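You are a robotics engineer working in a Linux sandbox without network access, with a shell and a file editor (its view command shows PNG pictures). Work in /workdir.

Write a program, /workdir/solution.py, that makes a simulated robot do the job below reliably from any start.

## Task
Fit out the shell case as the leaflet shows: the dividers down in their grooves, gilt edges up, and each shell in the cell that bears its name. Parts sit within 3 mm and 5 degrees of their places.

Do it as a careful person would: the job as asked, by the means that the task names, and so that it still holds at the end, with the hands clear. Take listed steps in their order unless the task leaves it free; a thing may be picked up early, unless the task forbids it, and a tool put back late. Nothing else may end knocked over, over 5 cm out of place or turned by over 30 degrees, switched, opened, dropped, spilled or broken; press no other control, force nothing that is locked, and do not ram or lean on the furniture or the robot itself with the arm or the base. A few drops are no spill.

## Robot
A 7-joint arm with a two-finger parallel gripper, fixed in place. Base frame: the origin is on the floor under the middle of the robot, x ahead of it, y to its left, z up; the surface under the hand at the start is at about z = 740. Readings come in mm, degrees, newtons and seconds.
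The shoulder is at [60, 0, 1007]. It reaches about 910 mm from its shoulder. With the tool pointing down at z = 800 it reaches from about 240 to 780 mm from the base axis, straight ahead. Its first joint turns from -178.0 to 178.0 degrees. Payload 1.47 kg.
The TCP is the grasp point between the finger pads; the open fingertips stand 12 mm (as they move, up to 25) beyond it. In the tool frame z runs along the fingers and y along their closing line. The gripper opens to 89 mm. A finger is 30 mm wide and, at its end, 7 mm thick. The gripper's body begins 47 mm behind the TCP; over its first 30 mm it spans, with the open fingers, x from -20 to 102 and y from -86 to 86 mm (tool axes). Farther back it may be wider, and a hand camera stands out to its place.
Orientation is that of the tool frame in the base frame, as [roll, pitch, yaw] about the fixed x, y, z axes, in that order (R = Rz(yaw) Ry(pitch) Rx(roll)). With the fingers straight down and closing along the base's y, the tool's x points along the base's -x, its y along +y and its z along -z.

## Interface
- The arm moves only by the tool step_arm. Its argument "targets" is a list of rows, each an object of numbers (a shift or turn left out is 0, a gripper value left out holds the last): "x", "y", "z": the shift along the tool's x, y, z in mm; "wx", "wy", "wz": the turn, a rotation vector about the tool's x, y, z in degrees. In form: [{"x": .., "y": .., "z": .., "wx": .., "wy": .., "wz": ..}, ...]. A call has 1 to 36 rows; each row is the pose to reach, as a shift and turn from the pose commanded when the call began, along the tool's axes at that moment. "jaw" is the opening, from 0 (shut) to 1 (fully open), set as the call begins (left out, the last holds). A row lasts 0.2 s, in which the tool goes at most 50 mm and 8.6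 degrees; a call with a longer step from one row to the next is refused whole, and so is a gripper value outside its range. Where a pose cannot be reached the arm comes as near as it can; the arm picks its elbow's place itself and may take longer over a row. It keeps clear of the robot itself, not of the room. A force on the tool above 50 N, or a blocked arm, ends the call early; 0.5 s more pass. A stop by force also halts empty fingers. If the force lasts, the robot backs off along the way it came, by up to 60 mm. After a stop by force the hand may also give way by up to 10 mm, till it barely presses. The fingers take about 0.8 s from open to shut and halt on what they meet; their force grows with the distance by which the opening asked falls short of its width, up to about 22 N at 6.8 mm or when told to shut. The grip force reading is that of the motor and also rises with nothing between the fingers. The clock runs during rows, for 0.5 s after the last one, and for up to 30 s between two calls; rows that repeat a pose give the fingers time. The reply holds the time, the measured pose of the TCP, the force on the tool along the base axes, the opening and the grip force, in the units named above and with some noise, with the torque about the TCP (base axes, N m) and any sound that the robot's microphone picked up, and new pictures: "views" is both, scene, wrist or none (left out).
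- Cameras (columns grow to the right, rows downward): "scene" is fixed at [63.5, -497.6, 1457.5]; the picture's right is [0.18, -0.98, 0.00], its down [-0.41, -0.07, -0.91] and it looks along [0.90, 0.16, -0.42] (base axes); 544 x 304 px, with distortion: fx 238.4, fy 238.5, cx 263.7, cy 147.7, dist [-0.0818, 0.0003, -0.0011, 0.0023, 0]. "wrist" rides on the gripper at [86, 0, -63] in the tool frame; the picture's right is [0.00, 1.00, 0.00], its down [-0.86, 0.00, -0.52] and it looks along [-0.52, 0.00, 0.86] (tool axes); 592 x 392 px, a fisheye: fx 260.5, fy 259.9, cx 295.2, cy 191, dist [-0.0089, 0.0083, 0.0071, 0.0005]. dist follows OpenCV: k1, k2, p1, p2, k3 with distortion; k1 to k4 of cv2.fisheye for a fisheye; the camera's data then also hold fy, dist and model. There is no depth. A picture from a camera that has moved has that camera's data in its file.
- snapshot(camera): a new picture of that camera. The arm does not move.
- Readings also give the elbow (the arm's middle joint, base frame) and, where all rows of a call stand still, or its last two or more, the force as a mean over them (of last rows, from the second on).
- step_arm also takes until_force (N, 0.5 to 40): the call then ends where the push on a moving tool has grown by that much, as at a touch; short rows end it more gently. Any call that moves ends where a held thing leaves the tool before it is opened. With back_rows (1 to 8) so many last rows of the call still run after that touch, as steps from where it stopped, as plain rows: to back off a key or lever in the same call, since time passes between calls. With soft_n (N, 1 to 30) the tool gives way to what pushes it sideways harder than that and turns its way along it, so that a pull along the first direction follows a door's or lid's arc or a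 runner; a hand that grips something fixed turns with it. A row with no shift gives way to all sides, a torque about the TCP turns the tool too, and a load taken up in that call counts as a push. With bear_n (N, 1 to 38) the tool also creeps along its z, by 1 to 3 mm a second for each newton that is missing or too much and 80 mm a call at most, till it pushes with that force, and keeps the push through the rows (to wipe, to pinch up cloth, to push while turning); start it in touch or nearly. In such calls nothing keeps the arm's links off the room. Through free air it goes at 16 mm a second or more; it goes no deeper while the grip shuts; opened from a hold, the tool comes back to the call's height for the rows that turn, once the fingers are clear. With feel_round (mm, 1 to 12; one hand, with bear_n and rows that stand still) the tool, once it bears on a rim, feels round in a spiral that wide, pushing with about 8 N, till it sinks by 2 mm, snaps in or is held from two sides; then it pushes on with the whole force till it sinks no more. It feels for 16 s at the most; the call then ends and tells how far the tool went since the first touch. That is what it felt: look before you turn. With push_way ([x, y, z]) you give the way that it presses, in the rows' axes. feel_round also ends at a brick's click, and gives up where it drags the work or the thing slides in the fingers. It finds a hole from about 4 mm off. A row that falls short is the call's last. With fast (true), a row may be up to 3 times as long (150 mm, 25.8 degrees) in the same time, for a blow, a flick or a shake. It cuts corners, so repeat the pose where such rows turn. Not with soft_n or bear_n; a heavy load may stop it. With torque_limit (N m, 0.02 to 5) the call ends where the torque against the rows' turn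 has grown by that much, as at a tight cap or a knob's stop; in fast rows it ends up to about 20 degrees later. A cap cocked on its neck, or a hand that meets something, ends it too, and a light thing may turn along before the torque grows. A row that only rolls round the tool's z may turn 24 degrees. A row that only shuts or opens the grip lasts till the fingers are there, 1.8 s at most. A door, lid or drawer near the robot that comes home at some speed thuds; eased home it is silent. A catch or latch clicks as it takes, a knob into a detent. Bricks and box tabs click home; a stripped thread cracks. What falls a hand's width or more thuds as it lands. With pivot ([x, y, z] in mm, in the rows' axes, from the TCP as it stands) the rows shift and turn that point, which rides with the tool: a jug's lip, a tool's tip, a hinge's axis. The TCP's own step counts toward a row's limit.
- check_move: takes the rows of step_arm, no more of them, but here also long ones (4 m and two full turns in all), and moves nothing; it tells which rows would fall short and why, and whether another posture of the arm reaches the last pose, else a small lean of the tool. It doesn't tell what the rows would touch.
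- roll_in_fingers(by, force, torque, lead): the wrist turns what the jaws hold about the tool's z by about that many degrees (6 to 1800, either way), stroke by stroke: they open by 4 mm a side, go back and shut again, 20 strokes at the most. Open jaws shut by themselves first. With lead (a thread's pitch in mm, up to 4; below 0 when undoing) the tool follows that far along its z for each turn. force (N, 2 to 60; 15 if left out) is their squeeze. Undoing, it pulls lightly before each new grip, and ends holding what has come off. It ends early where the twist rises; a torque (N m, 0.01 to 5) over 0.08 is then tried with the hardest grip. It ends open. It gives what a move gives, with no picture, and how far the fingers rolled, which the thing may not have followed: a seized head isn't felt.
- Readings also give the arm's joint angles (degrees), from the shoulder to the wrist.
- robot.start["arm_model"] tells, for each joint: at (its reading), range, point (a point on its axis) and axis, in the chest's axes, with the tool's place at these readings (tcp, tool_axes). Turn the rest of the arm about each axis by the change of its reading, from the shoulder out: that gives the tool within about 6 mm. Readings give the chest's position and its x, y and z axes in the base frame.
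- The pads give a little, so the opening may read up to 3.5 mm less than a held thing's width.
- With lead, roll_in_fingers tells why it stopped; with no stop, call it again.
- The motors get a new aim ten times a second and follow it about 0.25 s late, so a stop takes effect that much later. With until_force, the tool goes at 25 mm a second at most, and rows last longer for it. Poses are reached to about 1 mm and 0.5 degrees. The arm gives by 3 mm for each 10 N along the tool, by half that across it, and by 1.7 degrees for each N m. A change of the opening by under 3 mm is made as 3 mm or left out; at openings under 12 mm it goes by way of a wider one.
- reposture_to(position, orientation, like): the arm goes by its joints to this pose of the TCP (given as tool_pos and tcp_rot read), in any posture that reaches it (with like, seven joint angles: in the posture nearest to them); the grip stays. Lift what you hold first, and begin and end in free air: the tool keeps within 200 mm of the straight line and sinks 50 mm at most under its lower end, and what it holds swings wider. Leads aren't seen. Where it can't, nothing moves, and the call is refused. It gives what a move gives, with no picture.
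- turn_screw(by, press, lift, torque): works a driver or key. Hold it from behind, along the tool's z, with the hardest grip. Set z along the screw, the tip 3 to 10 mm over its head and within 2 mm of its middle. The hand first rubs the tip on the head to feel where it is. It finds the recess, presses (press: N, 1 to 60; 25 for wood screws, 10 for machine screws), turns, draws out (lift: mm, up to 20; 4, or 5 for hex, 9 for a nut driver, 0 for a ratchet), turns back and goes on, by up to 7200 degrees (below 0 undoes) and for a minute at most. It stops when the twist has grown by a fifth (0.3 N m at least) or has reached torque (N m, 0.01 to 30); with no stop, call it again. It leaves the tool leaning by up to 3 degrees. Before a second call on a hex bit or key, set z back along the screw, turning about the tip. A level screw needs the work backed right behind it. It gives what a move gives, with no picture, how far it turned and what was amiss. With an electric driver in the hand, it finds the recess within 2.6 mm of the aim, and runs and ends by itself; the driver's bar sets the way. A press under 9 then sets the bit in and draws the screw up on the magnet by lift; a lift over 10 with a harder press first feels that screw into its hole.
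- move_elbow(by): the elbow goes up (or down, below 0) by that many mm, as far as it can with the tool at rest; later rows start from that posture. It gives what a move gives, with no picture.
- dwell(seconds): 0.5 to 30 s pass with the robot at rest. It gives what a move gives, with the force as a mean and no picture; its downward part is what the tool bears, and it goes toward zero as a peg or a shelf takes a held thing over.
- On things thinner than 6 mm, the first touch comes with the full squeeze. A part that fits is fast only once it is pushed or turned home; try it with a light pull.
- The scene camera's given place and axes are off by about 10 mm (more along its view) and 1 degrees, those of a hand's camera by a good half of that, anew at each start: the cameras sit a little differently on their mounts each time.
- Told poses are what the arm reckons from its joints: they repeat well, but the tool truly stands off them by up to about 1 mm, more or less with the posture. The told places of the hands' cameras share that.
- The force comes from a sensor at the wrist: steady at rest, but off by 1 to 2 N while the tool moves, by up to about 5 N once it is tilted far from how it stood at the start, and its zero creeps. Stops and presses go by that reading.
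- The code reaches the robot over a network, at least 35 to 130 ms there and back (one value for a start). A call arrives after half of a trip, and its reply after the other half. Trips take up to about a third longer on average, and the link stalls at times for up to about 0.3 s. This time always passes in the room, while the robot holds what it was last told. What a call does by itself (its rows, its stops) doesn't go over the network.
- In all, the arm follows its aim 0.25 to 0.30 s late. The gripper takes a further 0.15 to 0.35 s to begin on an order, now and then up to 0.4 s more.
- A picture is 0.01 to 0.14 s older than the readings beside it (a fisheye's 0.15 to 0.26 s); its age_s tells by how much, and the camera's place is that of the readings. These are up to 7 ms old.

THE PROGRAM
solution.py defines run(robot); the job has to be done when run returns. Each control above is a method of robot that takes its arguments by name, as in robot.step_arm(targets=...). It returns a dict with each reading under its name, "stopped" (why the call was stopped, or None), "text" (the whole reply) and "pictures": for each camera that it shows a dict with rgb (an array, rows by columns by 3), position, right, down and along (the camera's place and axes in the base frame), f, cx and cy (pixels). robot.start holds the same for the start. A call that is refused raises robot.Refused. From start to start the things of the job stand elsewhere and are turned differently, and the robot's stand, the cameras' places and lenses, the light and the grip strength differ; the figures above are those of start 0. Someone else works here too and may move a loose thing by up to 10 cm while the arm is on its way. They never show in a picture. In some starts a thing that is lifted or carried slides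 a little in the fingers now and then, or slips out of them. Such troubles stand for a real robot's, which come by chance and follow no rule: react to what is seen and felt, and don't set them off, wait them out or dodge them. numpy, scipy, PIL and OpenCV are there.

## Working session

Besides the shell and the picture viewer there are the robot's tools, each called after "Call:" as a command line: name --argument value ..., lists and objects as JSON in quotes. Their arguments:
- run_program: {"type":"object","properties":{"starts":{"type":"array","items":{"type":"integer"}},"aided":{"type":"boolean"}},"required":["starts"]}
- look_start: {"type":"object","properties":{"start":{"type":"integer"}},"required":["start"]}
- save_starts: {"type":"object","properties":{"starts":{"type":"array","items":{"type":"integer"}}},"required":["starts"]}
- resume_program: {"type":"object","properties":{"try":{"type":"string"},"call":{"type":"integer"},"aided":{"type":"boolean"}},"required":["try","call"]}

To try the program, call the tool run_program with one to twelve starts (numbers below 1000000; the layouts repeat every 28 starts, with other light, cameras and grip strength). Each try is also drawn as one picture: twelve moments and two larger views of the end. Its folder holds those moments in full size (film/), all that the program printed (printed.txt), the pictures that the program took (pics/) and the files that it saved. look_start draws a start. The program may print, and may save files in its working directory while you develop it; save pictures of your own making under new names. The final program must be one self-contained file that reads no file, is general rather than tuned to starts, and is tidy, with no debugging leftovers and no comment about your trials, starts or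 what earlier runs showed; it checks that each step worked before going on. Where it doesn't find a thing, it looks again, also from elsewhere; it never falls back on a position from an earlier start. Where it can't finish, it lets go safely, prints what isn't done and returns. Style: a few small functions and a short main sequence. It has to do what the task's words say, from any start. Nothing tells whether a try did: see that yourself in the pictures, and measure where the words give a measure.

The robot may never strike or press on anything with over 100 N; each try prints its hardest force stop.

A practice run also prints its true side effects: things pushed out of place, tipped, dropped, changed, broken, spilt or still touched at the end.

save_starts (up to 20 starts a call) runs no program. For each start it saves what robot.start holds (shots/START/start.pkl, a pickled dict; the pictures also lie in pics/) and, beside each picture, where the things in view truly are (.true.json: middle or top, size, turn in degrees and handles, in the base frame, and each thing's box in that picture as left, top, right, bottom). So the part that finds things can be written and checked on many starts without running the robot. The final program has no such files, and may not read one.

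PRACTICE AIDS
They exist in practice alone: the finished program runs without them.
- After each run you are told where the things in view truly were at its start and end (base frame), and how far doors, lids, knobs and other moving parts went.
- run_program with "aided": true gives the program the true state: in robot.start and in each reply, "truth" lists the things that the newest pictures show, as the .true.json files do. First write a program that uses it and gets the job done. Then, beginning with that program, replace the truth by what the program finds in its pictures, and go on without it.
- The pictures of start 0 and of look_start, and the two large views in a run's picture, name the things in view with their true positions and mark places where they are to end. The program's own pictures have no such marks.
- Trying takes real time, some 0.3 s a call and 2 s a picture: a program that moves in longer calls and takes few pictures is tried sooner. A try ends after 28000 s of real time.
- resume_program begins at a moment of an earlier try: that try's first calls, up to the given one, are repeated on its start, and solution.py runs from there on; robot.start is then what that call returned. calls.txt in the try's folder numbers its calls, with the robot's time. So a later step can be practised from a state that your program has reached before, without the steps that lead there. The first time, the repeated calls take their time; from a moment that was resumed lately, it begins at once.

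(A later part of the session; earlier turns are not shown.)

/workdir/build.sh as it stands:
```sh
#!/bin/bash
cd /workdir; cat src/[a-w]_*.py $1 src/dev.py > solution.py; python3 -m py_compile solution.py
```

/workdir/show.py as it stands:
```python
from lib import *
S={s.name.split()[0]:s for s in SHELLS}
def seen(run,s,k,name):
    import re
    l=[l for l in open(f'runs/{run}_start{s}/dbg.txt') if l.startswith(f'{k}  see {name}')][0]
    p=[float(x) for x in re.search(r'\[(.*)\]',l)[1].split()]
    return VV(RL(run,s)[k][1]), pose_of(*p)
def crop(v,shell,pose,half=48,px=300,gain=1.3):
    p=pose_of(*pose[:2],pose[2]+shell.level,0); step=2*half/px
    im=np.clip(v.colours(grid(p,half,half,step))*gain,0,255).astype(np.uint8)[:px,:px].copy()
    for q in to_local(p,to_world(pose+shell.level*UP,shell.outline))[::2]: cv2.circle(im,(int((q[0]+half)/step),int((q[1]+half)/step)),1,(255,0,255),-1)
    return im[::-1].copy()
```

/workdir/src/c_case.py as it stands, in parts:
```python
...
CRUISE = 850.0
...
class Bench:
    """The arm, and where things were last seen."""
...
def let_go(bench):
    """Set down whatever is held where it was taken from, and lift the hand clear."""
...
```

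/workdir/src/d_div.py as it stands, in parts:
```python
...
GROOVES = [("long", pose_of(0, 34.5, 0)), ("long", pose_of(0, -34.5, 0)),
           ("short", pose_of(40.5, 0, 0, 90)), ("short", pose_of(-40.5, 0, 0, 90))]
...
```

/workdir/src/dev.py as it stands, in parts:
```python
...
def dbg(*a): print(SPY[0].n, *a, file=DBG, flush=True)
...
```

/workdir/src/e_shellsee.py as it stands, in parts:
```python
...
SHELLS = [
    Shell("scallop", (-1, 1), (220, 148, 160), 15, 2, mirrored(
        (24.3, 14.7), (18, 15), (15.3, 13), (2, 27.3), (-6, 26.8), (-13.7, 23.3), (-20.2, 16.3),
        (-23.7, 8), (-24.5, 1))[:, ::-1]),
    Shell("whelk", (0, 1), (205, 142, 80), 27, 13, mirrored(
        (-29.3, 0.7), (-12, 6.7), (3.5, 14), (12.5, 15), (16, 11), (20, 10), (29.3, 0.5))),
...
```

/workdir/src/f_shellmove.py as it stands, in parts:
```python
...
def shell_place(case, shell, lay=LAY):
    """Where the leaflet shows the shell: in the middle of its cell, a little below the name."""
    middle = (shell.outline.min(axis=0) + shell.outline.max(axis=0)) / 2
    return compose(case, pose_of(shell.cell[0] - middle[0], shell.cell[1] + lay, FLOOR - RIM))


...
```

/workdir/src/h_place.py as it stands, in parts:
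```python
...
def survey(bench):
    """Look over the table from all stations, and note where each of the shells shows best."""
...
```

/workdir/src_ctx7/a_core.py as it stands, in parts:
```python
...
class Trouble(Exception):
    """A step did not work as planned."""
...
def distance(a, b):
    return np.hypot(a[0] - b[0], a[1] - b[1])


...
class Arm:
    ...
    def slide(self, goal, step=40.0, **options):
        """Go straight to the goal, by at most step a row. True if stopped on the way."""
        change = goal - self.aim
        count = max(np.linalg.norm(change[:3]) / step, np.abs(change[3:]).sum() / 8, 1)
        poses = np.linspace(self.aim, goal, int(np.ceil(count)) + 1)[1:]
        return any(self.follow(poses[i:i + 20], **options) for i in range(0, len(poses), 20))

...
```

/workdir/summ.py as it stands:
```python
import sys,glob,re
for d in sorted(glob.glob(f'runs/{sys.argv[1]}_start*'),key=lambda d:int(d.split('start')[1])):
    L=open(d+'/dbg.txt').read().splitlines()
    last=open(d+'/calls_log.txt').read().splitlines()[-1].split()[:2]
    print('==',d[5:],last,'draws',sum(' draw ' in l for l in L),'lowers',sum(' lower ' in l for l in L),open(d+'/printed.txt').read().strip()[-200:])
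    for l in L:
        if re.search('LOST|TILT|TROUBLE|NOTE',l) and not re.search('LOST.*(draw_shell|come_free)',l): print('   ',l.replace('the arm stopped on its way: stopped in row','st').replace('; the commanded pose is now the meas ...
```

```bash
cd /workdir && cat runs/035_start*/dbg.txt | cut -c1-150 | grep -v ' see\| back \| cover' | head -90
```

```text
1 TILT small scallop shell [533.0, 60.0, 767.0] 45.0 44
1 TILT small whelk shell [571.0, 168.0, 756.0] 23.0 90
1 TILT small cockle shell [543.0, -71.0, 755.0] 85.0 163
1 TILT small red starfish [618.0, -4.0, 768.0] 15.0 39
1 TILT small turret shell [605.0, -57.0, 753.0] -9.0 100
1 TILT small urchin shell [545.0, 12.0, 757.0] 179.0 180
1 TILT small olive shell [655.0, -54.0, 769.0] -40.0 69
10 LIE olive askew (69, [655.0, -54.0, 769.0]) off [-26.7 -19.6]
20   snatch olive tips 30 short -0.0 gap 36 least 6 got 17.6 True [-0.3  0.3 -0.1]
26 TILT small olive shell [613.0, -187.0, 750.0] -39.0 90
36 LIE olive askew (90, [613.0, -187.0, 750.0]) off [105.6   7.8]
36 OUT olive 1
45 LIE starfish askew (39, [618.0, -4.0, 768.0]) off [ 3.  15.3]
55   snatch starfish tips 32 short -0.5 gap 54 least 0 got 0.0 False [ 0.1  1.1 -0.4]
68 LIE starfish upright (0, [609.0, -3.0, 753.0]) off [3.7 1.2]
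73 LIE starfish upright (0, [609.0, -3.0, 753.0]) off [3.8 1.2]
77 LIE starfish upright (0, [609.0, -3.0, 753.0]) off [3.8 1.2]
82 LIE starfish upright (0, [609.0, -3.0, 753.0]) off [3.7 1.3]
87 LIE starfish upright (0, [609.0, -3.0, 753.0]) off [3.7 1.2]
92 LIE starfish upright (0, [609.0, -3.0, 753.0]) off [3.7 1.2]
105 LIE scallop askew (44, [533.0, 60.0, 767.0]) off [25.9 -3. ]
115   snatch scallop tips 32 short -0.1 gap 55 least 1 got 0.0 False [ 0.2  1.  -0.3]
128 LIE scallop upright (0, [534.0, 71.0, 753.0]) off [ 9.8 -2.6]
133   rake scallop 0 [ 9.7 -3.3] room 1.1 h 3.2 way 10.2
139   rake scallop 1 [ 0.  -3.3] room 1.5 h 5.1 way 3.8
146 LIE scallop upright (0, [534.0, 72.0, 753.0]) off [ 9.  -2.6]
150   rake scallop 0 [ 8.9 -3.4] room 2.0 h 4.8 way 9.4
156   rake scallop 1 [ 0.  -3.4] room 1.5 h 5.5 way 3.9
163 LIE scallop upright (0, [534.0, 72.0, 753.0]) off [ 8.4 -2.2]
167   rake scallop 0 [ 8.4 -3. ] room 2.5 h 4.1 way 8.9
173   rake scallop 1 [ 0. -3.] room 1.8 h 5.4 way 3.5
182 LIE scallop upright (0, [534.0, 73.0, 753.0]) off [ 7.9 -1.8]
187   rake scallop 0 [ 7.8 -2.6] room 3.0 h 2.8 way 8.3
194   rake scallop 1 [ 0.  -2.6] room 2.2 h 3.2 way 3.1
201 LIE scallop upright (0, [534.0, 73.0, 753.0]) off [ 7.2 -2.4]
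206   rake scallop 0 [ 7.2 -3.2] room 3.7 h 3.3 way 7.7
213   rake scallop 1 [ 0.  -3.2] room 1.6 h 3.2 way 3.7
220 LIE scallop upright (0, [534.0, 74.0, 753.0]) off [ 6.5 -2.3]
225   rake scallop 0 [ 6.5 -3.1] room 4.4 h 2.3 way 7.0
231   rake scallop 1 [ 0.  -3.1] room 1.7 h 5.4 way 3.6
248 TILT small urchin shell [545.0, 15.0, 758.0] 177.0 164
248   rake urchin 0 [-12.9   9.7] room 3.7 h 6.8 way 13.4
254 TILT small urchin shell [546.0, 10.0, 757.0] 175.0 174
254   rake urchin 1 [0.  9.7] room 0.9 h 11.1 way 10.2
267 TILT small urchin shell [544.0, 15.0, 758.0] 174.0 157
268   rake urchin 0 [-10.3   8.9] room 6.3 h 4.4 way 10.8
269 TILT small turret shell [606.0, -57.0, 752.0] -8.0 95
274 TILT small urchin shell [546.0, 10.0, 757.0] 176.0 173
274   rake urchin 1 [0.  8.9] room 1.7 h 11.0 way 9.4
285 TILT small urchin shell [545.0, 14.0, 759.0] 176.0 153
286   rake urchin 0 [-9.9  8.8] room 6.7 h 4.2 way 10.4
292   rake urchin 1 [0.  8.8] room 1.8 h 10.9 way 9.3
303   rake urchin 1 [-8.1  8.8] room 1.8 h 10.7 way 9.3
309   rake urchin 0 [-8.1  0. ] room 8.6 h 5.8 way 8.6
315 TROUBLE the arm stopped on its way: None
329 LIE whelk askew (90, [571.0, 168.0, 756.0]) off [-89.8 -31.9]
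329 OUT whelk 0
346 TILT small cockle shell [543.0, -70.0, 757.0] 82.0 152
347 TILT small cockle shell [543.0, -69.0, 758.0] 81.0 147
347   rake cockle 0 [-10.7   5.8] room 4.9 h 2.5 way 11.2
348 TILT small cockle shell [543.0, -71.0, 756.0] 82.0 157
353 TILT small cockle shell [543.0, -76.0, 756.0] 78.0 179
353   rake cockle 1 [0.  5.8] room 1.9 h 11.7 way 6.3
365   rake cockle 0 [-6.3  3.5] room 9.2 h 1.0 way 7.5
371   rake cockle 1 [0.  3.5] room 4.3 h 14.3 way 4.0
389   snatch cockle tips 1 short -1.6 gap 44 least 2 got 43.1 True [-0.3  1.  -0.7]
402 OUT cockle 3
413 LIE turret askew (90, [606.0, -58.0, 752.0]) off [-22.1  -8.1]
423   snatch turret tips 30 short -0.1 gap 32 least 2 got 2.5 False [-0.2  1.9 -1.7]
430 LIE turret askew (90, [606.0, -58.0, 752.0]) off [-22.   -8.2]
435   rake turret 0 [-23.6  -6.6] room 4.4 h 3.7 way 20.5
436 TILT small turret shell [606.0, -60.0, 753.0] -5.0 77
437 TILT small turret shell [605.0, -62.0, 754.0] 1.0 64
442 TILT small turret shell [606.0, -62.0, 754.0] -1.0 67
442   rake turret 1 [ 0.  -6.6] room 1.4 h 3.5 way 7.1
449 LIE turret askew (71, [606.0, -61.0, 753.0]) off [-18.4  -8.5]
454   rake turret 0 [-19.5  -6.2] room 7.5 h 2.8 way 20.0
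461   rake turret 1 [ 0.  -6.2] room 2.3 h 4.0 way 6.7
468 LIE turret askew (90, [605.0, -60.0, 752.0]) off [-19.7  -8.3]
473   rake turret 0 [-20.4  -6.5] room 7.1 h 2.6 way 20.5
474 TILT small turret shell [606.0, -61.0, 753.0] 5.0 78
479   rake turret 1 [ 0.  -6.5] room 2.0 h 5.2 way 7.0
480 TILT small turret shell [605.0, -57.0, 752.0] 14.0 89
488 LIE turret askew (90, [606.0, -57.0, 752.0]) off [-20.9  -6.3]
498   snatch turret tips 30 short -0.2 gap 33 least 3 got 3.6 False [ 0.4  1.9 -1.5]
505 LIE turret askew (90, [606.0, -57.0, 752.0]) off [-20.7  -6.4]
510   rake turret 0 [-18.4  -1.3] room 7.6 h 2.4 way 18.9
523 LIE turret askew (87, [599.0, -65.0, 752.0]) off [-12.  -13.6]
535   snatch turret tips 1 short 16.4 gap 18 least 0 got 0.0 False [-0.1  2.4  5.1]
537 LOST 1491.5 fish_out>lift_out>withdraw [591.6 -70.  806.7  10.1   0.2  -0. ] gap 3.9
```

```bash
cd /workdir && grep -h DROP runs/032_start*/dbg.txt | cut -d' ' -f3- | sort | cut -c1-100; grep -l LOST runs/0[12]*/dbg.txt | while read f; do grep -H LOST $f | grep -v 'draw_shell\|come_free\|withdraw' | head -1 | cut -c6-150; done | tail -40
```

```text
cockle cell [ 1. -1.] off [-6.9  6.3] z 9 yaw -84 tilt 0
cockle cell [ 1. -1.] off [-9.5  6.6] z 8 yaw 175 tilt 163
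cockle cell [-0. -1.] off [-14.4   8.2] z 24 yaw 31 tilt 55
cockle cell [-0. -1.] off [-36.5  -1.1] z 8 yaw -127 tilt 163
cowrie cell [-0.  1.] off [-19.8  -3.1] z 14 yaw -167 tilt 146
cowrie cell [-1. -0.] off [-73.2 -32.5] z 6 yaw 126 tilt 119
cowrie cell [-1. -1.] off [-19.4   9.2] z 10 yaw -73 tilt 174
cowrie cell [-1. -1.] off [10.3 -6.3] z 9 yaw -85 tilt 0
cowrie cell [1. 0.] off [27.1 25.3] z 37 yaw -34 tilt 0
moon snail cell [-0. -1.] off [-15.9   5.4] z 9 yaw -152 tilt 0
moon snail cell [-0. -1.] off [-28.  -17.5] z 37 yaw -45 tilt 1
moon snail cell [-1.  0.] off [ 2.3 12.9] z 9 yaw 7 tilt 158
moon snail cell [-1. -1.] off [-1.7 13.7] z 9 yaw -28 tilt 157
moon snail cell [1. 1.] off [ -5.9 -12.2] z 9 yaw 144 tilt 180
olive cell [ 1. -1.] off [12.  17.8] z 9 yaw 156 tilt 90
olive cell [-1. -1.] off [-10.9 -12.6] z 8 yaw -146 tilt 178
olive cell [-1. -1.] off [-22.    2.2] z 10 yaw 115 tilt 56
olive cell [1. 1.] off [-24.4   3.9] z 10 yaw -91 tilt 41
olive cell [1. 1.] off [-26.5 -19.4] z 22 yaw 50 tilt 69
scallop cell [-0.  0.] off [-10.6  12.1] z 23 yaw 24 tilt 59
scallop cell [-0.  1.] off [ -4.  -17.3] z 22 yaw 149 tilt 46
scallop cell [-1. -1.] off [21.5 -3.3] z 20 yaw 136 tilt 44
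scallop cell [1. 1.] off [ 1.5 -1.6] z 6 yaw 152 tilt 0
starfish cell [-0. -0.] off [-32.   -1.2] z 6 yaw 124 tilt 157
starfish cell [-1.  0.] off [-4.4  3. ] z 6 yaw -85 tilt 157
starfish cell [-1.  0.] off [9.1 0.4] z 6 yaw -119 tilt 157
starfish cell [-1. -0.] off [-82.5  -4.2] z 0 yaw 149 tilt 157
starfish cell [1. 1.] off [-26.  -33.5] z 34 yaw 77 tilt 0
starfish cell [1. 1.] off [-36.5 -33.4] z 34 yaw 77 tilt 0
turret cell [ 1. -0.] off [-26.5 -10.4] z 21 yaw 78 tilt 68
turret cell [-1.  1.] off [-24.8  20.4] z 21 yaw 157 tilt 86
turret cell [-1. -0.] off [  8.9 -14.1] z 12 yaw 16 tilt 83
urchin cell [-0.  0.] off [-0.2  3.2] z 10 yaw 139 tilt 180
urchin cell [-0. -1.] off [-11.5   8.7] z 10 yaw -91 tilt 180
urchin cell [1. 1.] off [-0.8 14.3] z 12 yaw 177 tilt 151
whelk cell [ 0. -1.] off [ 6.9 19. ] z 8 yaw -25 tilt 132
whelk cell [ 1. -0.] off [ 13.4 -14.8] z 18 yaw 129 tilt 123
whelk cell [ 1. -1.] off [-12.3   8. ] z 12 yaw -36 tilt 0
whelk cell [-1. -0.] off [-19.9 -16.6] z 22 yaw 37 tilt 29
whelk cell [-1. -0.] off [-86.5 -34.3] z 9 yaw 113 tilt 90
whelk cell [1. 1.] off [14.1 12.5] z 8 yaw -139 tilt 162
027_start116/dbg.txt:411 LOST 662.5 place_shell>lay_in_cell>travel [491.3 153.1 812.7 -74.3  10.3   0. ] gap 44.8
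027_start120/dbg.txt:496 LOST 789.3 attempt>place_shell>take_shell [625.9  51.  811.6  41.1   0.1   0. ] gap 28.8
027_start122/dbg.txt:310 LOST 483.2 place_shell>lay_in_cell>travel [534.6 272.5 814.   70.4  -0.2  -0. ] gap 21.6
027_start124/dbg.txt:247 LOST 380.2 fit_divider>aim_divider>travel [468.  329.9 842.9   6.   18.5   0.2] gap 0.0
027_start128/dbg.txt:300 LOST 485.1 attempt>place_shell>lay_in_cell [601.  236.5 815.3 -89.6  10.   -0.1] gap 21.2
```

```bash
cd /workdir && cat > src/x_main.py <<'EOF'


# ---------------------------------------------------------------- the job

def attempt(bench, step, *arguments, tries=3):
    """Run a step, anew after any trouble. Gives its result; raises the last trouble."""
    for left in reversed(range(tries)):
        try:
            return step(bench, *arguments)
        except (Trouble, bench.arm.robot.Refused) as trouble:
            dbg('TROUBLE', trouble)
            let_go(bench)
            if not left:
                raise Trouble(trouble) from None


def lay_out_shells(bench):
    """Go through the shells until a whole round moves none of them. Gives what is still amiss."""
    survey(bench)
    source = np.mean(list(bench.shells.values()), axis=0)
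    order = sorted(SHELLS, key=lambda shell: -distance(shell_place(bench.case, shell), source))
    for _ in range(5):
        dbg('ROUND')
        settled, amiss = True, []
        for shell in order:
            try:
                settled &= attempt(bench, place_shell, shell, tries=2)
            except Trouble as trouble:
                amiss.append(f"the {shell.name} is not in its place ({trouble})")
        if settled:
            return amiss
        for kind, groove in GROOVES[2:]:
            attempt(bench, pressed_home, kind, groove)
    return amiss + ["the shells that were moved last are not checked again"]


def run(robot):
    bench = Bench(robot)
    try:
        attempt(bench, get_bearings)
        for index in range(len(GROOVES)):
            attempt(bench, fit_divider, index)
        bench.divided = True
        amiss = lay_out_shells(bench)
    except Trouble as trouble:
        amiss = [f"the case is not fitted out ({trouble})"]
    bench.arm.slide(np.r_[bench.arm.aim[:2], max(bench.arm.aim[2], CRUISE), bench.arm.aim[3:]])
    print("Not done: " + "; ".join(amiss) if amiss else "The case is fitted out.")
EOF
./build.sh src/x_main.py; python -c "import solution"
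```

```text
(no output)
```

Call:
run_program --starts '[300,301,302,303,304,305,306,307,308,309,310,311]'

```text
start 300: the program ran to its end; ended at 1065 s after 653 calls; force stops 0; side effects: none; picture: runs/036_start300/film.png
truly, at the start (base frame, mm): shell case middle [575.0, 300.0, 757.0], turned -97.0 degrees; long divider middle [526.0, 664.0, 760.0], turned -19.0 degrees; long divider middle [510.0, 619.0, 760.0], turned -19.0 degrees; short divider middle [494.0, 573.0, 760.0], turned -19.0 degrees; short divider middle [479.0, 528.0, 760.0], turned -19.0 degrees; small scallop shell middle [494.0, -23.0, 747.0], turned -94.0 degrees; small whelk shell middle [623.0, 90.0, 753.0], turned 152.0 degrees; small cockle shell middle [392.0, 23.0, 750.0], turned 46.0 degrees; small cowrie shell middle [360.0, -69.0, 750.0], turned -147.0 degrees; small red starfish middle [472.0, -111.0, 747.0], turned -134.0 degrees; small moon snail shell middle [771.0, 7.0, 750.0], turned -154.0 degrees; small turret shell middle [483.0, 96.0, 749.0], turned 43.0 degrees; small urchin shell middle [744.0, 183.0, 751.0], turned -162.0 degrees; small olive shell middle [788.0, -108.0, 750.0], turned 21.0 degrees
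truly, at the end (base frame, mm): shell case middle [575.0, 300.0, 757.0], turned -97.0 degrees; long divider middle [609.0, 296.0, 760.0], turned 83.0 degrees; long divider middle [540.0, 305.0, 760.0], turned 83.0 degrees; short divider middle [570.0, 261.0, 760.0], turned -7.0 degrees; short divider middle [580.0, 341.0, 760.0], turned -7.0 degrees; small scallop shell middle [648.0, 371.0, 753.0], turned -96.0 degrees; small whelk shell middle [641.0, 293.0, 759.0], turned -97.0 degrees; small cockle shell middle [630.0, 212.0, 756.0], turned -97.0 degrees; small cowrie shell middle [580.0, 380.0, 756.0], turned -98.0 degrees; small red starfish middle [572.0, 301.0, 753.0], turned -95.0 degrees; small moon snail shell middle [561.0, 221.0, 756.0], turned -97.0 degrees; small turret shell middle [512.0, 390.0, 755.0], turned -97.0 degrees; small urchin shell middle [503.0, 309.0, 757.0], turned -97.0 degrees; small olive shell middle [492.0, 228.0, 756.0], turned -97.0 degrees; shell case leaflet middle [900.0, 282.0, 873.0], turned -94.0 degrees; divider block middle [509.0, 595.0, 747.0], turned -20.0 degrees
The case is fitted out.

start 301: the program ran to its end; ended at 870 s after 557 calls; force stops 0; side effects: none; picture: runs/036_start301/film.png
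truly, at the start (base frame, mm): shell case middle [547.0, 320.0, 757.0], turned 175.0 degrees; long divider middle [529.0, 658.0, 760.0], turned 13.0 degrees; long divider middle [540.0, 611.0, 760.0], turned 13.0 degrees; short divider middle [551.0, 564.0, 760.0], turned 13.0 degrees; short divider middle [562.0, 518.0, 760.0], turned 13.0 degrees; small scallop shell middle [393.0, -13.0, 747.0], turned -152.0 degrees; small whelk shell middle [453.0, 145.0, 753.0], turned -85.0 degrees; small cockle shell middle [450.0, -103.0, 750.0], turned -169.0 degrees; small cowrie shell middle [599.0, -96.0, 750.0], turned -89.0 degrees; small red starfish middle [597.0, -16.0, 747.0], turned -109.0 degrees; small moon snail shell middle [705.0, -115.0, 750.0], turned 156.0 degrees; small turret shell middle [526.0, 87.0, 749.0], turned -16.0 degrees; small urchin shell middle [655.0, 132.0, 751.0], turned 112.0 degrees; small olive shell middle [346.0, 200.0, 750.0], turned 42.0 degrees
truly, at the end (base frame, mm): shell case middle [547.0, 321.0, 757.0], turned 175.0 degrees; long divider middle [544.0, 287.0, 760.0], turned -5.0 degrees; long divider middle [551.0, 355.0, 760.0], turned -5.0 degrees; short divider middle [507.0, 324.0, 760.0], turned 85.0 degrees; short divider middle [588.0, 318.0, 760.0], turned 85.0 degrees; small scallop shell middle [623.0, 248.0, 753.0], turned 176.0 degrees; small whelk shell middle [542.0, 255.0, 759.0], turned 175.0 degrees; small cockle shell middle [461.0, 263.0, 756.0], turned 174.0 degrees; small cowrie shell middle [629.0, 318.0, 756.0], turned 175.0 degrees; small red starfish middle [547.0, 324.0, 753.0], turned 176.0 degrees; small moon snail shell middle [467.0, 331.0, 756.0], turned 174.0 degrees; small turret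 shell middle [635.0, 387.0, 755.0], turned 175.0 degrees; small urchin shell middle [554.0, 393.0, 757.0], turned 175.0 degrees; small olive shell middle [473.0, 401.0, 756.0], turned 175.0 degrees; divider block middle [545.0, 588.0, 747.0], turned 13.0 degrees; shell case leaflet middle [871.0, 174.0, 873.0], turned -93.0 degrees
The case is fitted out.

start 302: the program ran to its end; ended at 1282 s after 826 calls; force stops 0; side effects: none; picture: runs/036_start302/film.png
truly, at the start (base frame, mm): shell case middle [474.0, 49.0, 757.0], turned -175.0 degrees; long divider middle [657.0, 387.0, 760.0], turned -8.0 degrees; long divider middle [651.0, 339.0, 760.0], turned -8.0 degrees; short divider middle [644.0, 291.0, 760.0], turned -8.0 degrees; short divider middle [637.0, 244.0, 760.0], turned -8.0 degrees; small scallop shell middle [717.0, -127.0, 747.0], turned -114.0 degrees; small whelk shell middle [718.0, -356.0, 753.0], turned -85.0 degrees; small cockle shell middle [539.0, -398.0, 750.0], turned 59.0 degrees; small cowrie shell middle [634.0, -147.0, 750.0], turned -94.0 degrees; small red starfish middle [776.0, -247.0, 747.0], turned 103.0 degrees; small moon snail shell middle [548.0, -141.0, 750.0], turned -107.0 degrees; small turret shell middle [556.0, -289.0, 749.0], turned 78.0 degrees; small urchin shell middle [668.0, 75.0, 751.0], turned 140.0 degrees; small olive shell middle [399.0, -257.0, 750.0], turned 159.0 degrees; divider block middle [647.0, 315.0, 747.0], turned -8.0 degrees
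truly, at the end (base frame, mm): shell case middle [473.0, 50.0, 757.0], turned -175.0 degrees; long divider middle [476.0, 15.0, 760.0], turned 5.0 degrees; long divider middle [470.0, 84.0, 760.0], turned 5.0 degrees; short divider middle [433.0, 46.0, 760.0], turned 95.0 degrees; short divider middle [514.0, 53.0, 760.0], turned 95.0 degrees; small scallop shell middle [560.0, -8.0, 753.0], turned -174.0 degrees; small whelk shell middle [479.0, -17.0, 759.0], turned -175.0 degrees; small cockle shell middle [398.0, -22.0, 756.0], turned -177.0 degrees; small cowrie shell middle [553.0, 60.0, 756.0], turned -174.0 degrees; small red starfish middle [473.0, 54.0, 753.0], turned -176.0 degrees; small moon snail shell middle [391.0, 46.0, 756.0], turned -174.0 degrees; small turret shell middle [549.0, 130.0, 755.0], turned -176.0 degrees; small urchin shell middle [467.0, 122.0, 757.0], turned -175.0 degrees; small olive shell middle [385.0, 116.0, 756.0], turned -175.0 degrees; divider block middle [647.0, 315.0, 747.0], turned -8.0 degrees; shell case leaflet middle [898.0, 157.0, 873.0], turned -91.0 degrees
The case is fitted out.

start 303: the program ran to its end; ended at 1063 s after 692 calls; force stops 0; side effects: none; picture: runs/036_start303/film.png
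truly, at the start (base frame, mm): shell case middle [608.0, 139.0, 757.0], turned -88.0 degrees; long divider middle [675.0, 483.0, 760.0], turned -23.0 degrees; long divider middle [655.0, 439.0, 760.0], turned -23.0 degrees; short divider middle [636.0, 395.0, 760.0], turned -23.0 degrees; short divider middle [617.0, 350.0, 760.0], turned -23.0 degrees; small scallop shell middle [435.0, -114.0, 747.0], turned -159.0 degrees; small whelk shell middle [643.0, -197.0, 753.0], turned 144.0 degrees; small cockle shell middle [600.0, -312.0, 750.0], turned -179.0 degrees; small cowrie shell middle [437.0, -214.0, 750.0], turned 22.0 degrees; small red starfish middle [778.0, 33.0, 747.0], turned 110.0 degrees; small moon snail shell middle [733.0, -174.0, 750.0], turned 140.0 degrees; small turret shell middle [555.0, -139.0, 749.0], turned -172.0 degrees; small urchin shell middle [659.0, -40.0, 751.0], turned -176.0 degrees; small olive shell middle [534.0, -61.0, 750.0], turned 174.0 degrees
truly, at the end (base frame, mm): shell case middle [607.0, 139.0, 757.0], turned -88.0 degrees; long divider middle [642.0, 140.0, 760.0], turned 92.0 degrees; long divider middle [572.0, 138.0, 760.0], turned 92.0 degrees; short divider middle [609.0, 99.0, 760.0], turned 2.0 degrees; short divider middle [606.0, 179.0, 760.0], turned 2.0 degrees; small scallop shell middle [671.0, 221.0, 753.0], turned -87.0 degrees; small whelk shell middle [673.0, 140.0, 759.0], turned -88.0 degrees; small cockle shell middle [674.0, 59.0, 756.0], turned -89.0 degrees; small cowrie shell middle [602.0, 220.0, 756.0], turned -89.0 degrees; small red starfish middle [603.0, 139.0, 753.0], turned -88.0 degrees; small moon snail shell middle [606.0, 58.0, 756.0], turned -88.0 degrees; small turret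 shell middle [531.0, 216.0, 755.0], turned -88.0 degrees; small urchin shell middle [535.0, 137.0, 757.0], turned -88.0 degrees; small olive shell middle [537.0, 56.0, 756.0], turned -88.0 degrees; divider block middle [646.0, 417.0, 747.0], turned -23.0 degrees; shell case leaflet middle [947.0, 88.0, 873.0], turned -85.0 degrees
The case is fitted out.

start 304: the program ran to its end; ended at 1130 s after 731 calls; force stops 0; side effects: none; picture: runs/036_start304/film.png
truly, at the start (base frame, mm): shell case middle [603.0, 222.0, 757.0], turned 2.0 degrees; long divider middle [554.0, 570.0, 760.0], turned 3.0 degrees; long divider middle [556.0, 522.0, 760.0], turned 3.0 degrees; short divider middle [559.0, 474.0, 760.0], turned 3.0 degrees; short divider middle [561.0, 426.0, 760.0], turned 3.0 degrees; small scallop shell middle [708.0, -74.0, 747.0], turned 71.0 degrees; small whelk shell middle [738.0, -165.0, 753.0], turned 95.0 degrees; small cockle shell middle [495.0, -129.0, 750.0], turned -3.0 degrees; small cowrie shell middle [616.0, 32.0, 750.0], turned -162.0 degrees; small red starfish middle [395.0, -169.0, 747.0], turned -171.0 degrees; small moon snail shell middle [568.0, -234.0, 750.0], turned -145.0 degrees; small turret shell middle [498.0, -46.0, 749.0], turned -111.0 degrees; small urchin shell middle [563.0, -105.0, 751.0], turned 127.0 degrees; small olive shell middle [387.0, 148.0, 750.0], turned -152.0 degrees
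truly, at the end (base frame, mm): shell case middle [603.0, 221.0, 757.0], turned 2.0 degrees; long divider middle [602.0, 256.0, 760.0], turned -178.0 degrees; long divider middle [604.0, 186.0, 760.0], turned 2.0 degrees; short divider middle [643.0, 223.0, 760.0], turned 92.0 degrees; short divider middle [562.0, 220.0, 760.0], turned 92.0 degrees; small scallop shell middle [519.0, 283.0, 753.0], turned 4.0 degrees; small whelk shell middle [600.0, 286.0, 759.0], turned 2.0 degrees; small cockle shell middle [682.0, 288.0, 756.0], turned 2.0 degrees; small cowrie shell middle [522.0, 215.0, 756.0], turned 2.0 degrees; small red starfish middle [602.0, 217.0, 753.0], turned 2.0 degrees; small moon snail shell middle [684.0, 219.0, 756.0], turned 6.0 degrees; small turret shell middle [524.0, 145.0, 755.0], turned 2.0 degrees; small urchin shell middle [605.0, 149.0, 757.0], turned 2.0 degrees; small olive shell middle [687.0, 151.0, 756.0], turned 2.0 degrees; divider block middle [558.0, 498.0, 747.0], turned 3.0 degrees; shell case leaflet middle [905.0, 155.0, 873.0], turned -93.0 degrees
The case is fitted out.

start 305: the program ran to its end; ended at 586 s after 383 calls; force stops 0; side effects: none; picture: runs/036_start305/film.png
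truly, at the start (base frame, mm): shell case middle [509.0, 200.0, 757.0], turned -89.0 degrees; long divider middle [590.0, 538.0, 760.0], turned -8.0 degrees; long divider middle [584.0, 490.0, 760.0], turned -8.0 degrees; short divider middle [577.0, 443.0, 760.0], turned -8.0 degrees; short divider middle [570.0, 395.0, 760.0], turned -8.0 degrees; small scallop shell middle [580.0, -58.0, 747.0], turned -3.0 degrees; small whelk shell middle [761.0, -19.0, 753.0], turned 91.0 degrees; small cockle shell middle [305.0, -82.0, 750.0], turned 127.0 degrees; small cowrie shell middle [836.0, 30.0, 750.0], turned 158.0 degrees; small red starfish middle [668.0, 102.0, 747.0], turned -175.0 degrees; small moon snail shell middle [690.0, -26.0, 750.0], turned -161.0 degrees; small turret shell middle [850.0, -127.0, 749.0], turned -69.0 degrees; small urchin shell middle [550.0, -207.0, 751.0], turned 154.0 degrees; small olive shell middle [447.0, -54.0, 750.0], turned 170.0 degrees
truly, at the end (base frame, mm): shell case middle [509.0, 200.0, 757.0], turned -89.0 degrees; long divider middle [543.0, 200.0, 760.0], turned 91.0 degrees; long divider middle [474.0, 199.0, 760.0], turned 91.0 degrees; short divider middle [509.0, 159.0, 760.0], turned 1.0 degrees; short divider middle [570.0, 396.0, 760.0], turned -8.0 degrees; small scallop shell middle [580.0, -58.0, 747.0], turned -3.0 degrees; small whelk shell middle [761.0, -19.0, 753.0], turned 91.0 degrees; small cockle shell middle [305.0, -82.0, 750.0], turned 127.0 degrees; small cowrie shell middle [836.0, 30.0, 750.0], turned 158.0 degrees; small red starfish middle [668.0, 102.0, 747.0], turned -175.0 degrees; small moon snail shell middle [690.0, -26.0, 750.0], turned -161.0 degrees; small turret shell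 middle [850.0, -127.0, 749.0], turned -69.0 degrees; small urchin shell middle [550.0, -207.0, 751.0], turned 154.0 degrees; small olive shell middle [447.0, -54.0, 750.0], turned 170.0 degrees; divider block middle [580.0, 467.0, 747.0], turned -8.0 degrees; shell case leaflet middle [884.0, 308.0, 873.0], turned -92.0 degrees
Not done: the case is not fitted out (there is no short divider in the rack)

start 306: the program ran to its end; ended at 1112 s after 702 calls; force stops 0; side effects: none; picture: runs/036_start306/film.png
truly, at the start (base frame, mm): shell case middle [557.0, 244.0, 757.0], turned 90.0 degrees; long divider middle [531.0, 568.0, 760.0], turned -3.0 degrees; long divider middle [529.0, 520.0, 760.0], turned -3.0 degrees; short divider middle [526.0, 472.0, 760.0], turned -3.0 degrees; short divider middle [524.0, 424.0, 760.0], turned -3.0 degrees; small scallop shell middle [731.0, -128.0, 747.0], turned 161.0 degrees; small whelk shell middle [568.0, 21.0, 753.0], turned -14.0 degrees; small cockle shell middle [730.0, 78.0, 750.0], turned 168.0 degrees; small cowrie shell middle [509.0, -145.0, 750.0], turned -146.0 degrees; small red starfish middle [343.0, 130.0, 747.0], turned 0.0 degrees; small moon snail shell middle [327.0, -2.0, 750.0], turned 7.0 degrees; small turret shell middle [659.0, 1.0, 749.0], turned 162.0 degrees; small urchin shell middle [807.0, -23.0, 751.0], turned 105.0 degrees; small olive shell middle [392.0, -51.0, 750.0], turned -61.0 degrees
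truly, at the end (base frame, mm): shell case middle [558.0, 245.0, 757.0], turned 90.0 degrees; long divider middle [524.0, 245.0, 760.0], turned 90.0 degrees; long divider middle [592.0, 245.0, 760.0], turned 90.0 degrees; short divider middle [558.0, 285.0, 760.0], turned 0.0 degrees; short divider middle [558.0, 204.0, 760.0], turned 0.0 degrees; small scallop shell middle [494.0, 164.0, 753.0], turned 90.0 degrees; small whelk shell middle [491.0, 245.0, 759.0], turned 90.0 degrees; small cockle shell middle [492.0, 326.0, 756.0], turned 89.0 degrees; small cowrie shell middle [562.0, 164.0, 756.0], turned 90.0 degrees; small red starfish middle [562.0, 245.0, 753.0], turned 90.0 degrees; small moon snail shell middle [562.0, 327.0, 756.0], turned 89.0 degrees; small turret shell middle [631.0, 164.0, 755.0], turned 90.0 degrees; small urchin shell middle [630.0, 245.0, 757.0], turned 90.0 degrees; small olive shell middle [631.0, 326.0, 756.0], turned 91.0 degrees; divider block middle [527.0, 496.0, 747.0], turned -3.0 degrees; shell case leaflet middle [861.0, 341.0, 873.0], turned -93.0 degrees
The case is fitted out.

start 307: the program ran to its end; ended at 115 s after 77 calls; force stops 0; side effects: none; picture: runs/036_start307/film.png
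truly, at the start (base frame, mm): shell case middle [629.0, 5.0, 757.0], turned -89.0 degrees; long divider middle [670.0, 333.0, 760.0], turned 2.0 degrees; long divider middle [672.0, 285.0, 760.0], turned 2.0 degrees; short divider middle [673.0, 237.0, 760.0], turned 2.0 degrees; short divider middle [675.0, 189.0, 760.0], turned 2.0 degrees; small scallop shell middle [641.0, -320.0, 747.0], turned -36.0 degrees; small whelk shell middle [748.0, -177.0, 753.0], turned 179.0 degrees; small cockle shell middle [521.0, -193.0, 750.0], turned -23.0 degrees; small cowrie shell middle [637.0, -400.0, 750.0], turned -158.0 degrees; small red starfish middle [647.0, -221.0, 747.0], turned -93.0 degrees; small moon snail shell middle [353.0, -216.0, 750.0], turned 176.0 degrees; small turret shell middle [428.0, -228.0, 749.0], turned -163.0 degrees; small urchin shell middle [447.0, -431.0, 751.0], turned 88.0 degrees; small olive shell middle [755.0, -240.0, 750.0], turned 163.0 degrees; divider block middle [672.0, 261.0, 747.0], turned 2.0 degrees
truly, at the end (base frame, mm): shell case middle [629.0, 5.0, 757.0], turned -89.0 degrees; long divider middle [670.0, 333.0, 760.0], turned 2.0 degrees; long divider middle [672.0, 285.0, 760.0], turned 2.0 degrees; short divider middle [673.0, 237.0, 760.0], turned 2.0 degrees; short divider middle [675.0, 189.0, 760.0], turned 2.0 degrees; small scallop shell middle [641.0, -320.0, 747.0], turned -36.0 degrees; small whelk shell middle [748.0, -177.0, 753.0], turned 179.0 degrees; small cockle shell middle [521.0, -193.0, 750.0], turned -23.0 degrees; small cowrie shell middle [637.0, -400.0, 750.0], turned -158.0 degrees; small red starfish middle [647.0, -221.0, 747.0], turned -93.0 degrees; small moon snail shell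 middle [353.0, -216.0, 750.0], turned 176.0 degrees; small turret shell middle [428.0, -228.0, 749.0], turned -163.0 degrees; small urchin shell middle [447.0, -431.0, 751.0], turned 88.0 degrees; small olive shell middle [755.0, -240.0, 750.0], turned 163.0 degrees; divider block middle [672.0, 261.0, 747.0], turned 2.0 degrees
Not done: the case is not fitted out (the leaflet is not to be seen)

start 308: the program ran to its end; ended at 1069 s after 684 calls; force stops 0; side effects: none; picture: runs/036_start308/film.png
truly, at the start (base frame, mm): shell case middle [447.0, 204.0, 757.0], turned 93.0 degrees; long divider middle [521.0, 558.0, 760.0], turned -1.0 degrees; long divider middle [520.0, 510.0, 760.0], turned -1.0 degrees; short divider middle [520.0, 462.0, 760.0], turned -1.0 degrees; short divider middle [519.0, 414.0, 760.0], turned -1.0 degrees; small scallop shell middle [843.0, -110.0, 747.0], turned -37.0 degrees; small whelk shell middle [611.0, -14.0, 753.0], turned 163.0 degrees; small cockle shell middle [741.0, 58.0, 750.0], turned 2.0 degrees; small cowrie shell middle [509.0, -132.0, 750.0], turned -141.0 degrees; small red starfish middle [691.0, 239.0, 747.0], turned -73.0 degrees; small moon snail shell middle [670.0, -237.0, 750.0], turned 87.0 degrees; small turret shell middle [395.0, -1.0, 749.0], turned 177.0 degrees; small urchin shell middle [503.0, -210.0, 751.0], turned -119.0 degrees; small olive shell middle [399.0, -79.0, 750.0], turned 17.0 degrees; divider block middle [520.0, 486.0, 747.0], turned -1.0 degrees
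truly, at the end (base frame, mm): shell case middle [447.0, 205.0, 757.0], turned 93.0 degrees; long divider middle [412.0, 203.0, 760.0], turned 93.0 degrees; long divider middle [482.0, 207.0, 760.0], turned 93.0 degrees; short divider middle [444.0, 245.0, 760.0], turned -177.0 degrees; short divider middle [449.0, 165.0, 760.0], turned 3.0 degrees; small scallop shell middle [386.0, 119.0, 753.0], turned 96.0 degrees; small whelk shell middle [381.0, 201.0, 759.0], turned 93.0 degrees; small cockle shell middle [377.0, 282.0, 756.0], turned 92.0 degrees; small cowrie shell middle [456.0, 125.0, 756.0], turned 93.0 degrees; small red starfish middle [451.0, 205.0, 753.0], turned 93.0 degrees; small moon snail shell middle [447.0, 286.0, 756.0], turned 94.0 degrees; small turret shell middle [525.0, 128.0, 755.0], turned 94.0 degrees; small urchin shell middle [521.0, 209.0, 757.0], turned 93.0 degrees; small olive shell middle [515.0, 290.0, 756.0], turned 93.0 degrees; divider block middle [520.0, 486.0, 747.0], turned -1.0 degrees
The case is fitted out.

start 309: the program ran to its end; ended at 1078 s after 690 calls; force stops 0; side effects: none; picture: runs/036_start309/film.png
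truly, at the start (base frame, mm): shell case middle [568.0, 157.0, 757.0], turned 173.0 degrees; long divider middle [578.0, 493.0, 760.0], turned 4.0 degrees; long divider middle [582.0, 445.0, 760.0], turned 4.0 degrees; short divider middle [586.0, 397.0, 760.0], turned 4.0 degrees; short divider middle [589.0, 350.0, 760.0], turned 4.0 degrees; small scallop shell middle [540.0, -251.0, 747.0], turned -96.0 degrees; small whelk shell middle [715.0, -43.0, 753.0], turned 41.0 degrees; small cockle shell middle [380.0, -157.0, 750.0], turned -125.0 degrees; small cowrie shell middle [316.0, -18.0, 750.0], turned 74.0 degrees; small red starfish middle [756.0, 55.0, 747.0], turned 7.0 degrees; small moon snail shell middle [637.0, -19.0, 750.0], turned 155.0 degrees; small turret shell middle [642.0, -120.0, 749.0], turned 61.0 degrees; small urchin shell middle [319.0, 72.0, 751.0], turned 147.0 degrees; small olive shell middle [444.0, -80.0, 750.0], turned -148.0 degrees; divider block middle [584.0, 421.0, 747.0], turned 4.0 degrees
truly, at the end (base frame, mm): shell case middle [567.0, 158.0, 757.0], turned 173.0 degrees; long divider middle [563.0, 124.0, 760.0], turned -7.0 degrees; long divider middle [572.0, 193.0, 760.0], turned -7.0 degrees; short divider middle [528.0, 163.0, 760.0], turned 83.0 degrees; short divider middle [608.0, 153.0, 760.0], turned 83.0 degrees; small scallop shell middle [639.0, 83.0, 753.0], turned 171.0 degrees; small whelk shell middle [559.0, 92.0, 759.0], turned 172.0 degrees; small cockle shell middle [478.0, 105.0, 756.0], turned 172.0 degrees; small cowrie shell middle [648.0, 151.0, 756.0], turned 173.0 degrees; small red starfish middle [569.0, 161.0, 753.0], turned 171.0 degrees; small moon snail shell middle [487.0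, 173.0, 756.0], turned 172.0 degrees; small turret shell middle [657.0, 220.0, 755.0], turned 173.0 degrees; small urchin shell middle [576.0, 231.0, 757.0], turned 173.0 degrees; small olive shell middle [496.0, 241.0, 756.0], turned 172.0 degrees; divider block middle [584.0, 421.0, 747.0], turned 4.0 degrees; shell case leaflet middle [906.0, 158.0, 873.0], turned -87.0 degrees
The case is fitted out.

start 310: the program ran to its end; ended at 1123 s after 727 calls; force stops 0; side effects: none; picture: runs/036_start310/film.png
truly, at the start (base frame, mm): shell case middle [625.0, 142.0, 757.0], turned -170.0 degrees; long divider middle [548.0, 547.0, 760.0], turned 18.0 degrees; long divider middle [562.0, 501.0, 760.0], turned 18.0 degrees; short divider middle [577.0, 455.0, 760.0], turned 18.0 degrees; short divider middle [592.0, 410.0, 760.0], turned 18.0 degrees; small scallop shell middle [311.0, 7.0, 747.0], turned -125.0 degrees; small whelk shell middle [485.0, -270.0, 753.0], turned 30.0 degrees; small cockle shell middle [538.0, -41.0, 750.0], turned 31.0 degrees; small cowrie shell middle [351.0, 102.0, 750.0], turned 43.0 degrees; small red starfish middle [699.0, -137.0, 747.0], turned 157.0 degrees; small moon snail shell middle [717.0, -44.0, 750.0], turned -50.0 degrees; small turret shell middle [571.0, -154.0, 749.0], turned 20.0 degrees; small urchin shell middle [377.0, -206.0, 751.0], turned -112.0 degrees; small olive shell middle [422.0, 161.0, 750.0], turned 124.0 degrees; divider block middle [570.0, 478.0, 747.0], turned 18.0 degrees
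truly, at the end (base frame, mm): shell case middle [625.0, 143.0, 757.0], turned -170.0 degrees; long divider middle [631.0, 109.0, 760.0], turned 10.0 degrees; long divider middle [619.0, 177.0, 760.0], turned 10.0 degrees; short divider middle [586.0, 135.0, 760.0], turned 100.0 degrees; short divider middle [664.0, 149.0, 760.0], turned 100.0 degrees; small scallop shell middle [714.0, 93.0, 753.0], turned -170.0 degrees; small whelk shell middle [635.0, 77.0, 759.0], turned -169.0 degrees; small cockle shell middle [556.0, 66.0, 756.0], turned -171.0 degrees; small cowrie shell middle [703.0, 161.0, 756.0], turned -169.0 degrees; small red starfish middle [624.0, 145.0, 753.0], turned -170.0 degrees; small moon snail shell middle [544.0, 131.0, 756.0], turned -169.0 degrees; small turret shell middle [693.0, 229.0, 755.0], turned -170.0 degrees; small urchin shell middle [611.0, 215.0, 757.0], turned -170.0 degrees; small olive shell middle [532.0, 200.0, 756.0], turned -170.0 degrees; shell case leaflet middle [909.0, 211.0, 873.0], turned -88.0 degrees; divider block middle [570.0, 478.0, 747.0], turned 18.0 degrees
The case is fitted out.

start 311: the program ran to its end; ended at 1021 s after 648 calls; force stops 0; side effects: none; picture: runs/036_start311/film.png
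truly, at the start (base frame, mm): shell case middle [388.0, 73.0, 757.0], turned 94.0 degrees; long divider middle [676.0, 465.0, 760.0], turned -6.0 degrees; long divider middle [671.0, 418.0, 760.0], turned -6.0 degrees; short divider middle [666.0, 370.0, 760.0], turned -6.0 degrees; short divider middle [661.0, 322.0, 760.0], turned -6.0 degrees; small scallop shell middle [584.0, -152.0, 747.0], turned -13.0 degrees; small whelk shell middle [731.0, -47.0, 753.0], turned -115.0 degrees; small cockle shell middle [650.0, -41.0, 750.0], turned 86.0 degrees; small cowrie shell middle [366.0, -133.0, 750.0], turned -11.0 degrees; small red starfish middle [677.0, 69.0, 747.0], turned 119.0 degrees; small moon snail shell middle [448.0, -138.0, 750.0], turned -94.0 degrees; small turret shell middle [678.0, -151.0, 749.0], turned 151.0 degrees; small urchin shell middle [574.0, 78.0, 751.0], turned -41.0 degrees; small olive shell middle [597.0, -271.0, 750.0], turned 42.0 degrees
truly, at the end (base frame, mm): shell case middle [388.0, 74.0, 757.0], turned 94.0 degrees; long divider middle [354.0, 72.0, 760.0], turned 94.0 degrees; long divider middle [423.0, 76.0, 760.0], turned 94.0 degrees; short divider middle [386.0, 114.0, 760.0], turned 4.0 degrees; short divider middle [392.0, 34.0, 760.0], turned 4.0 degrees; small scallop shell middle [329.0, -12.0, 753.0], turned 96.0 degrees; small whelk shell middle [322.0, 69.0, 759.0], turned 95.0 degrees; small cockle shell middle [317.0, 151.0, 756.0], turned 92.0 degrees; small cowrie shell middle [397.0, -6.0, 756.0], turned 95.0 degrees; small red starfish middle [392.0, 73.0, 753.0], turned 93.0 degrees; small moon snail shell middle [387.0, 155.0, 756.0], turned 94.0 degrees; small turret shell middle [467.0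, -2.0, 755.0], turned 94.0 degrees; small urchin shell middle [461.0, 80.0, 757.0], turned 95.0 degrees; small olive shell middle [456.0, 160.0, 756.0], turned 94.0 degrees
The case is fitted out.
```

```bash
cd /workdir; python summ.py 036; cat runs/036_start305/dbg.txt | cut -c1-160 | tail -22; cat offs.py
```

```text
== 036_start300 ['653', '1064.9'] draws 4 lowers 4 The case is fitted out.
== 036_start301 ['557', '870.5'] draws 2 lowers 5 The case is fitted out.
== 036_start302 ['826', '1282.2'] draws 9 lowers 6 The case is fitted out.
    358 TROUBLE the moon snail does not go into its cell
    409 LOST 668.1 take_shell>close_on>open_to [ 772.6 -249.6  770.7   -4.9   10.3   -0.5] gap 42.9
    409 TROUBLE the fingers did not get the starfish
    427 TROUBLE the fingers did not get the starfish
== 036_start303 ['692', '1063.1'] draws 2 lowers 9 The case is fitted out.
    291 LOST 470.0 place_shell>lay_in_cell>travel [544.5  39.9 810.2 -36.6   0.1  -0.1] gap 46.4
    291 TROUBLE st 6: the held thing left the tool
== 036_start304 ['731', '1129.6'] draws 3 lowers 17 The case is fitted out.
    170 TROUBLE the divider does not go into its groove
== 036_start305 ['383', '586.2'] draws 0 lowers 40 Not done: the case is not fitted out (there is no short divider in the rack)
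    135 TROUBLE the divider does not go into its groove
    288 TROUBLE the divider does not go into its groove
    354 TROUBLE the divider does not go into its groove
    381 TROUBLE there is no short divider in the rack
== 036_start306 ['702', '1112.0'] draws 6 lowers 6 The case is fitted out.
== 036_start307 ['77', '115.1'] draws 0 lowers 0 Not done: the case is not fitted out (the leaflet is not to be seen)
    25 TROUBLE the leaflet is not to be seen
    50 TROUBLE the leaflet is not to be seen
    75 TROUBLE the leaflet is not to be seen
== 036_start308 ['684', '1068.7'] draws 2 lowers 22 The case is fitted out.
    131 TROUBLE the divider does not go into its groove
== 036_start309 ['690', '1078.3'] draws 4 lowers 13 The case is fitted out.
    504 LOST 803.9 place_shell>lay_in_cell>travel [419.5 -51.3 812.5 -60.2   0.2   0.1] gap 33.9
    504 TROUBLE st 4: the held thing left the tool
== 036_start310 ['727', '1122.7'] draws 7 lowers 4 The case is fitted out.
    52 TROUBLE the long divider is no longer where it was
== 036_start311 ['648', '1021.2'] draws 1 lowers 26 The case is fitted out.
    246 TROUBLE the divider does not go into its groove
278   lower (0, 1.3) 27.7 [0.0, -0.1, 0.3] [-0.01, -0.04, 0.0]
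280   lower (0, -1.3) 27.5 [0.0, -0.1, 0.1] [0.02, -0.03, 0.0]
282   lower (1.5, 0) 27.5 [0.1, -0.1, 0.0] [0.0, -0.03, -0.01]
284   lower (-1.5, 0) 27.7 [0.1, -0.1, 0.2] [0.01, -0.05, 0.0]
286   lower (2.5, 0) 27.7 [0.1, -0.2, 0.3] [0.01, -0.04, 0.0]
288   lower (-2.5, 0) 27.8 [0.0, -0.1, 0.5] [0.0, -0.03, -0.01]
288 TROUBLE the divider does not go into its groove
329 held [-0.7 -0.2 -0.   0.1 -0.   0. ] 6.0
332   lower (0, 0) 29.0 [-0.3, -0.1, 0.7] [-0.02, -0.05, -0.04]
334   lower (0, 0.6) 29.1 [-0.1, 0.0, 0.4] [-0.03, -0.07, -0.01]
336   lower (0, -0.6) 29.0 [-0.2, -0.1, 0.3] [0.0, -0.06, -0.02]
338   lower (0.7, 0) 29.0 [-0.2, 0.0, 0.4] [0.0, -0.07, -0.02]
340   lower (-0.7, 0) 29.2 [-0.2, -0.2, 0.5] [0.0, -0.06, -0.01]
342   lower (0, 0) 29.0 [-0.1, -0.2, 0.6] [0.01, -0.09, -0.01]
344   lower (0, 1.3) 29.1 [-0.1, -0.1, 0.5] [0.0, -0.07, -0.02]
346   lower (0, -1.3) 28.9 [-0.1, -0.1, 0.6] [0.0, -0.08, -0.01]
348   lower (1.5, 0) 29.1 [-0.2, 0.0, 0.7] [-0.02, -0.09, -0.02]
350   lower (-1.5, 0) 28.9 [-0.4, -0.2, 0.7] [0.01, -0.12, -0.01]
352   lower (2.5, 0) 29.2 [-0.6, -0.1, 0.2] [-0.02, -0.03, -0.03]
354   lower (-2.5, 0) 29.1 [-0.4, 0.0, 0.4] [-0.01, -0.08, -0.02]
354 TROUBLE the divider does not go into its groove
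381 TROUBLE there is no short divider in the rack
from show import *
import re,sys,glob,collections
out=collections.defaultdict(list)
for d in sorted(glob.glob(f'runs/{sys.argv[1]}_start*')):
    s=int(d.split('start')[1]); R=RL(sys.argv[1],s); first=False
    for l in open(d+'/dbg.txt'):
        if ' laid ' in l: first=True
        m=re.match(r'(\d+) OFF ([a-z ]+) \[ *(\S+) +(\S+) *\] (\S+)',l)
        if not m: continue
        k=int(m[1]); sh=S[m[2].split()[0]]; r=R[k][1]
        try: t=[q for q in r['truth'] if sh.name.split()[0] in q['name']][0]; c=tpose(r,'shell case',RIM)
        except IndexError: continue
        mid=(sh.outline.min(0)+sh.outline.max(0))/2
        o=relative(compose(c,pose_of(sh.cell[0],sh.cell[1]-4,0)),pose_of(*t['centre'],t['yaw']))
        if t['tilt']<5: out[sh.name].append((s,k,first,*[float(x) for x in m.groups()[2:]],o[0],o[1],wrap(o[3])))
        first=False
for n,v in out.items():
    A=np.array(v,float); E=A[:,3:6]-A[:,6:9]; E[:,2]=wrap(E[:,2]); ok=np.hypot(A[:,3],A[:,4])<10; F=ok&(A[:,2]>0)
    print(f'{n:10s}',ok.sum(),'meas-true mean',np.mean(E[ok],0),'sd',np.std(E[ok],0),'max',abs(E[ok]).max(0),'| after lay',F.sum(),'mean',A[F,6:].mean(0),'sd',A[F,6:].std(0))
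    if len(sys.argv)>2 and sys.argv[2] in n: print(A[F].round(1))
```

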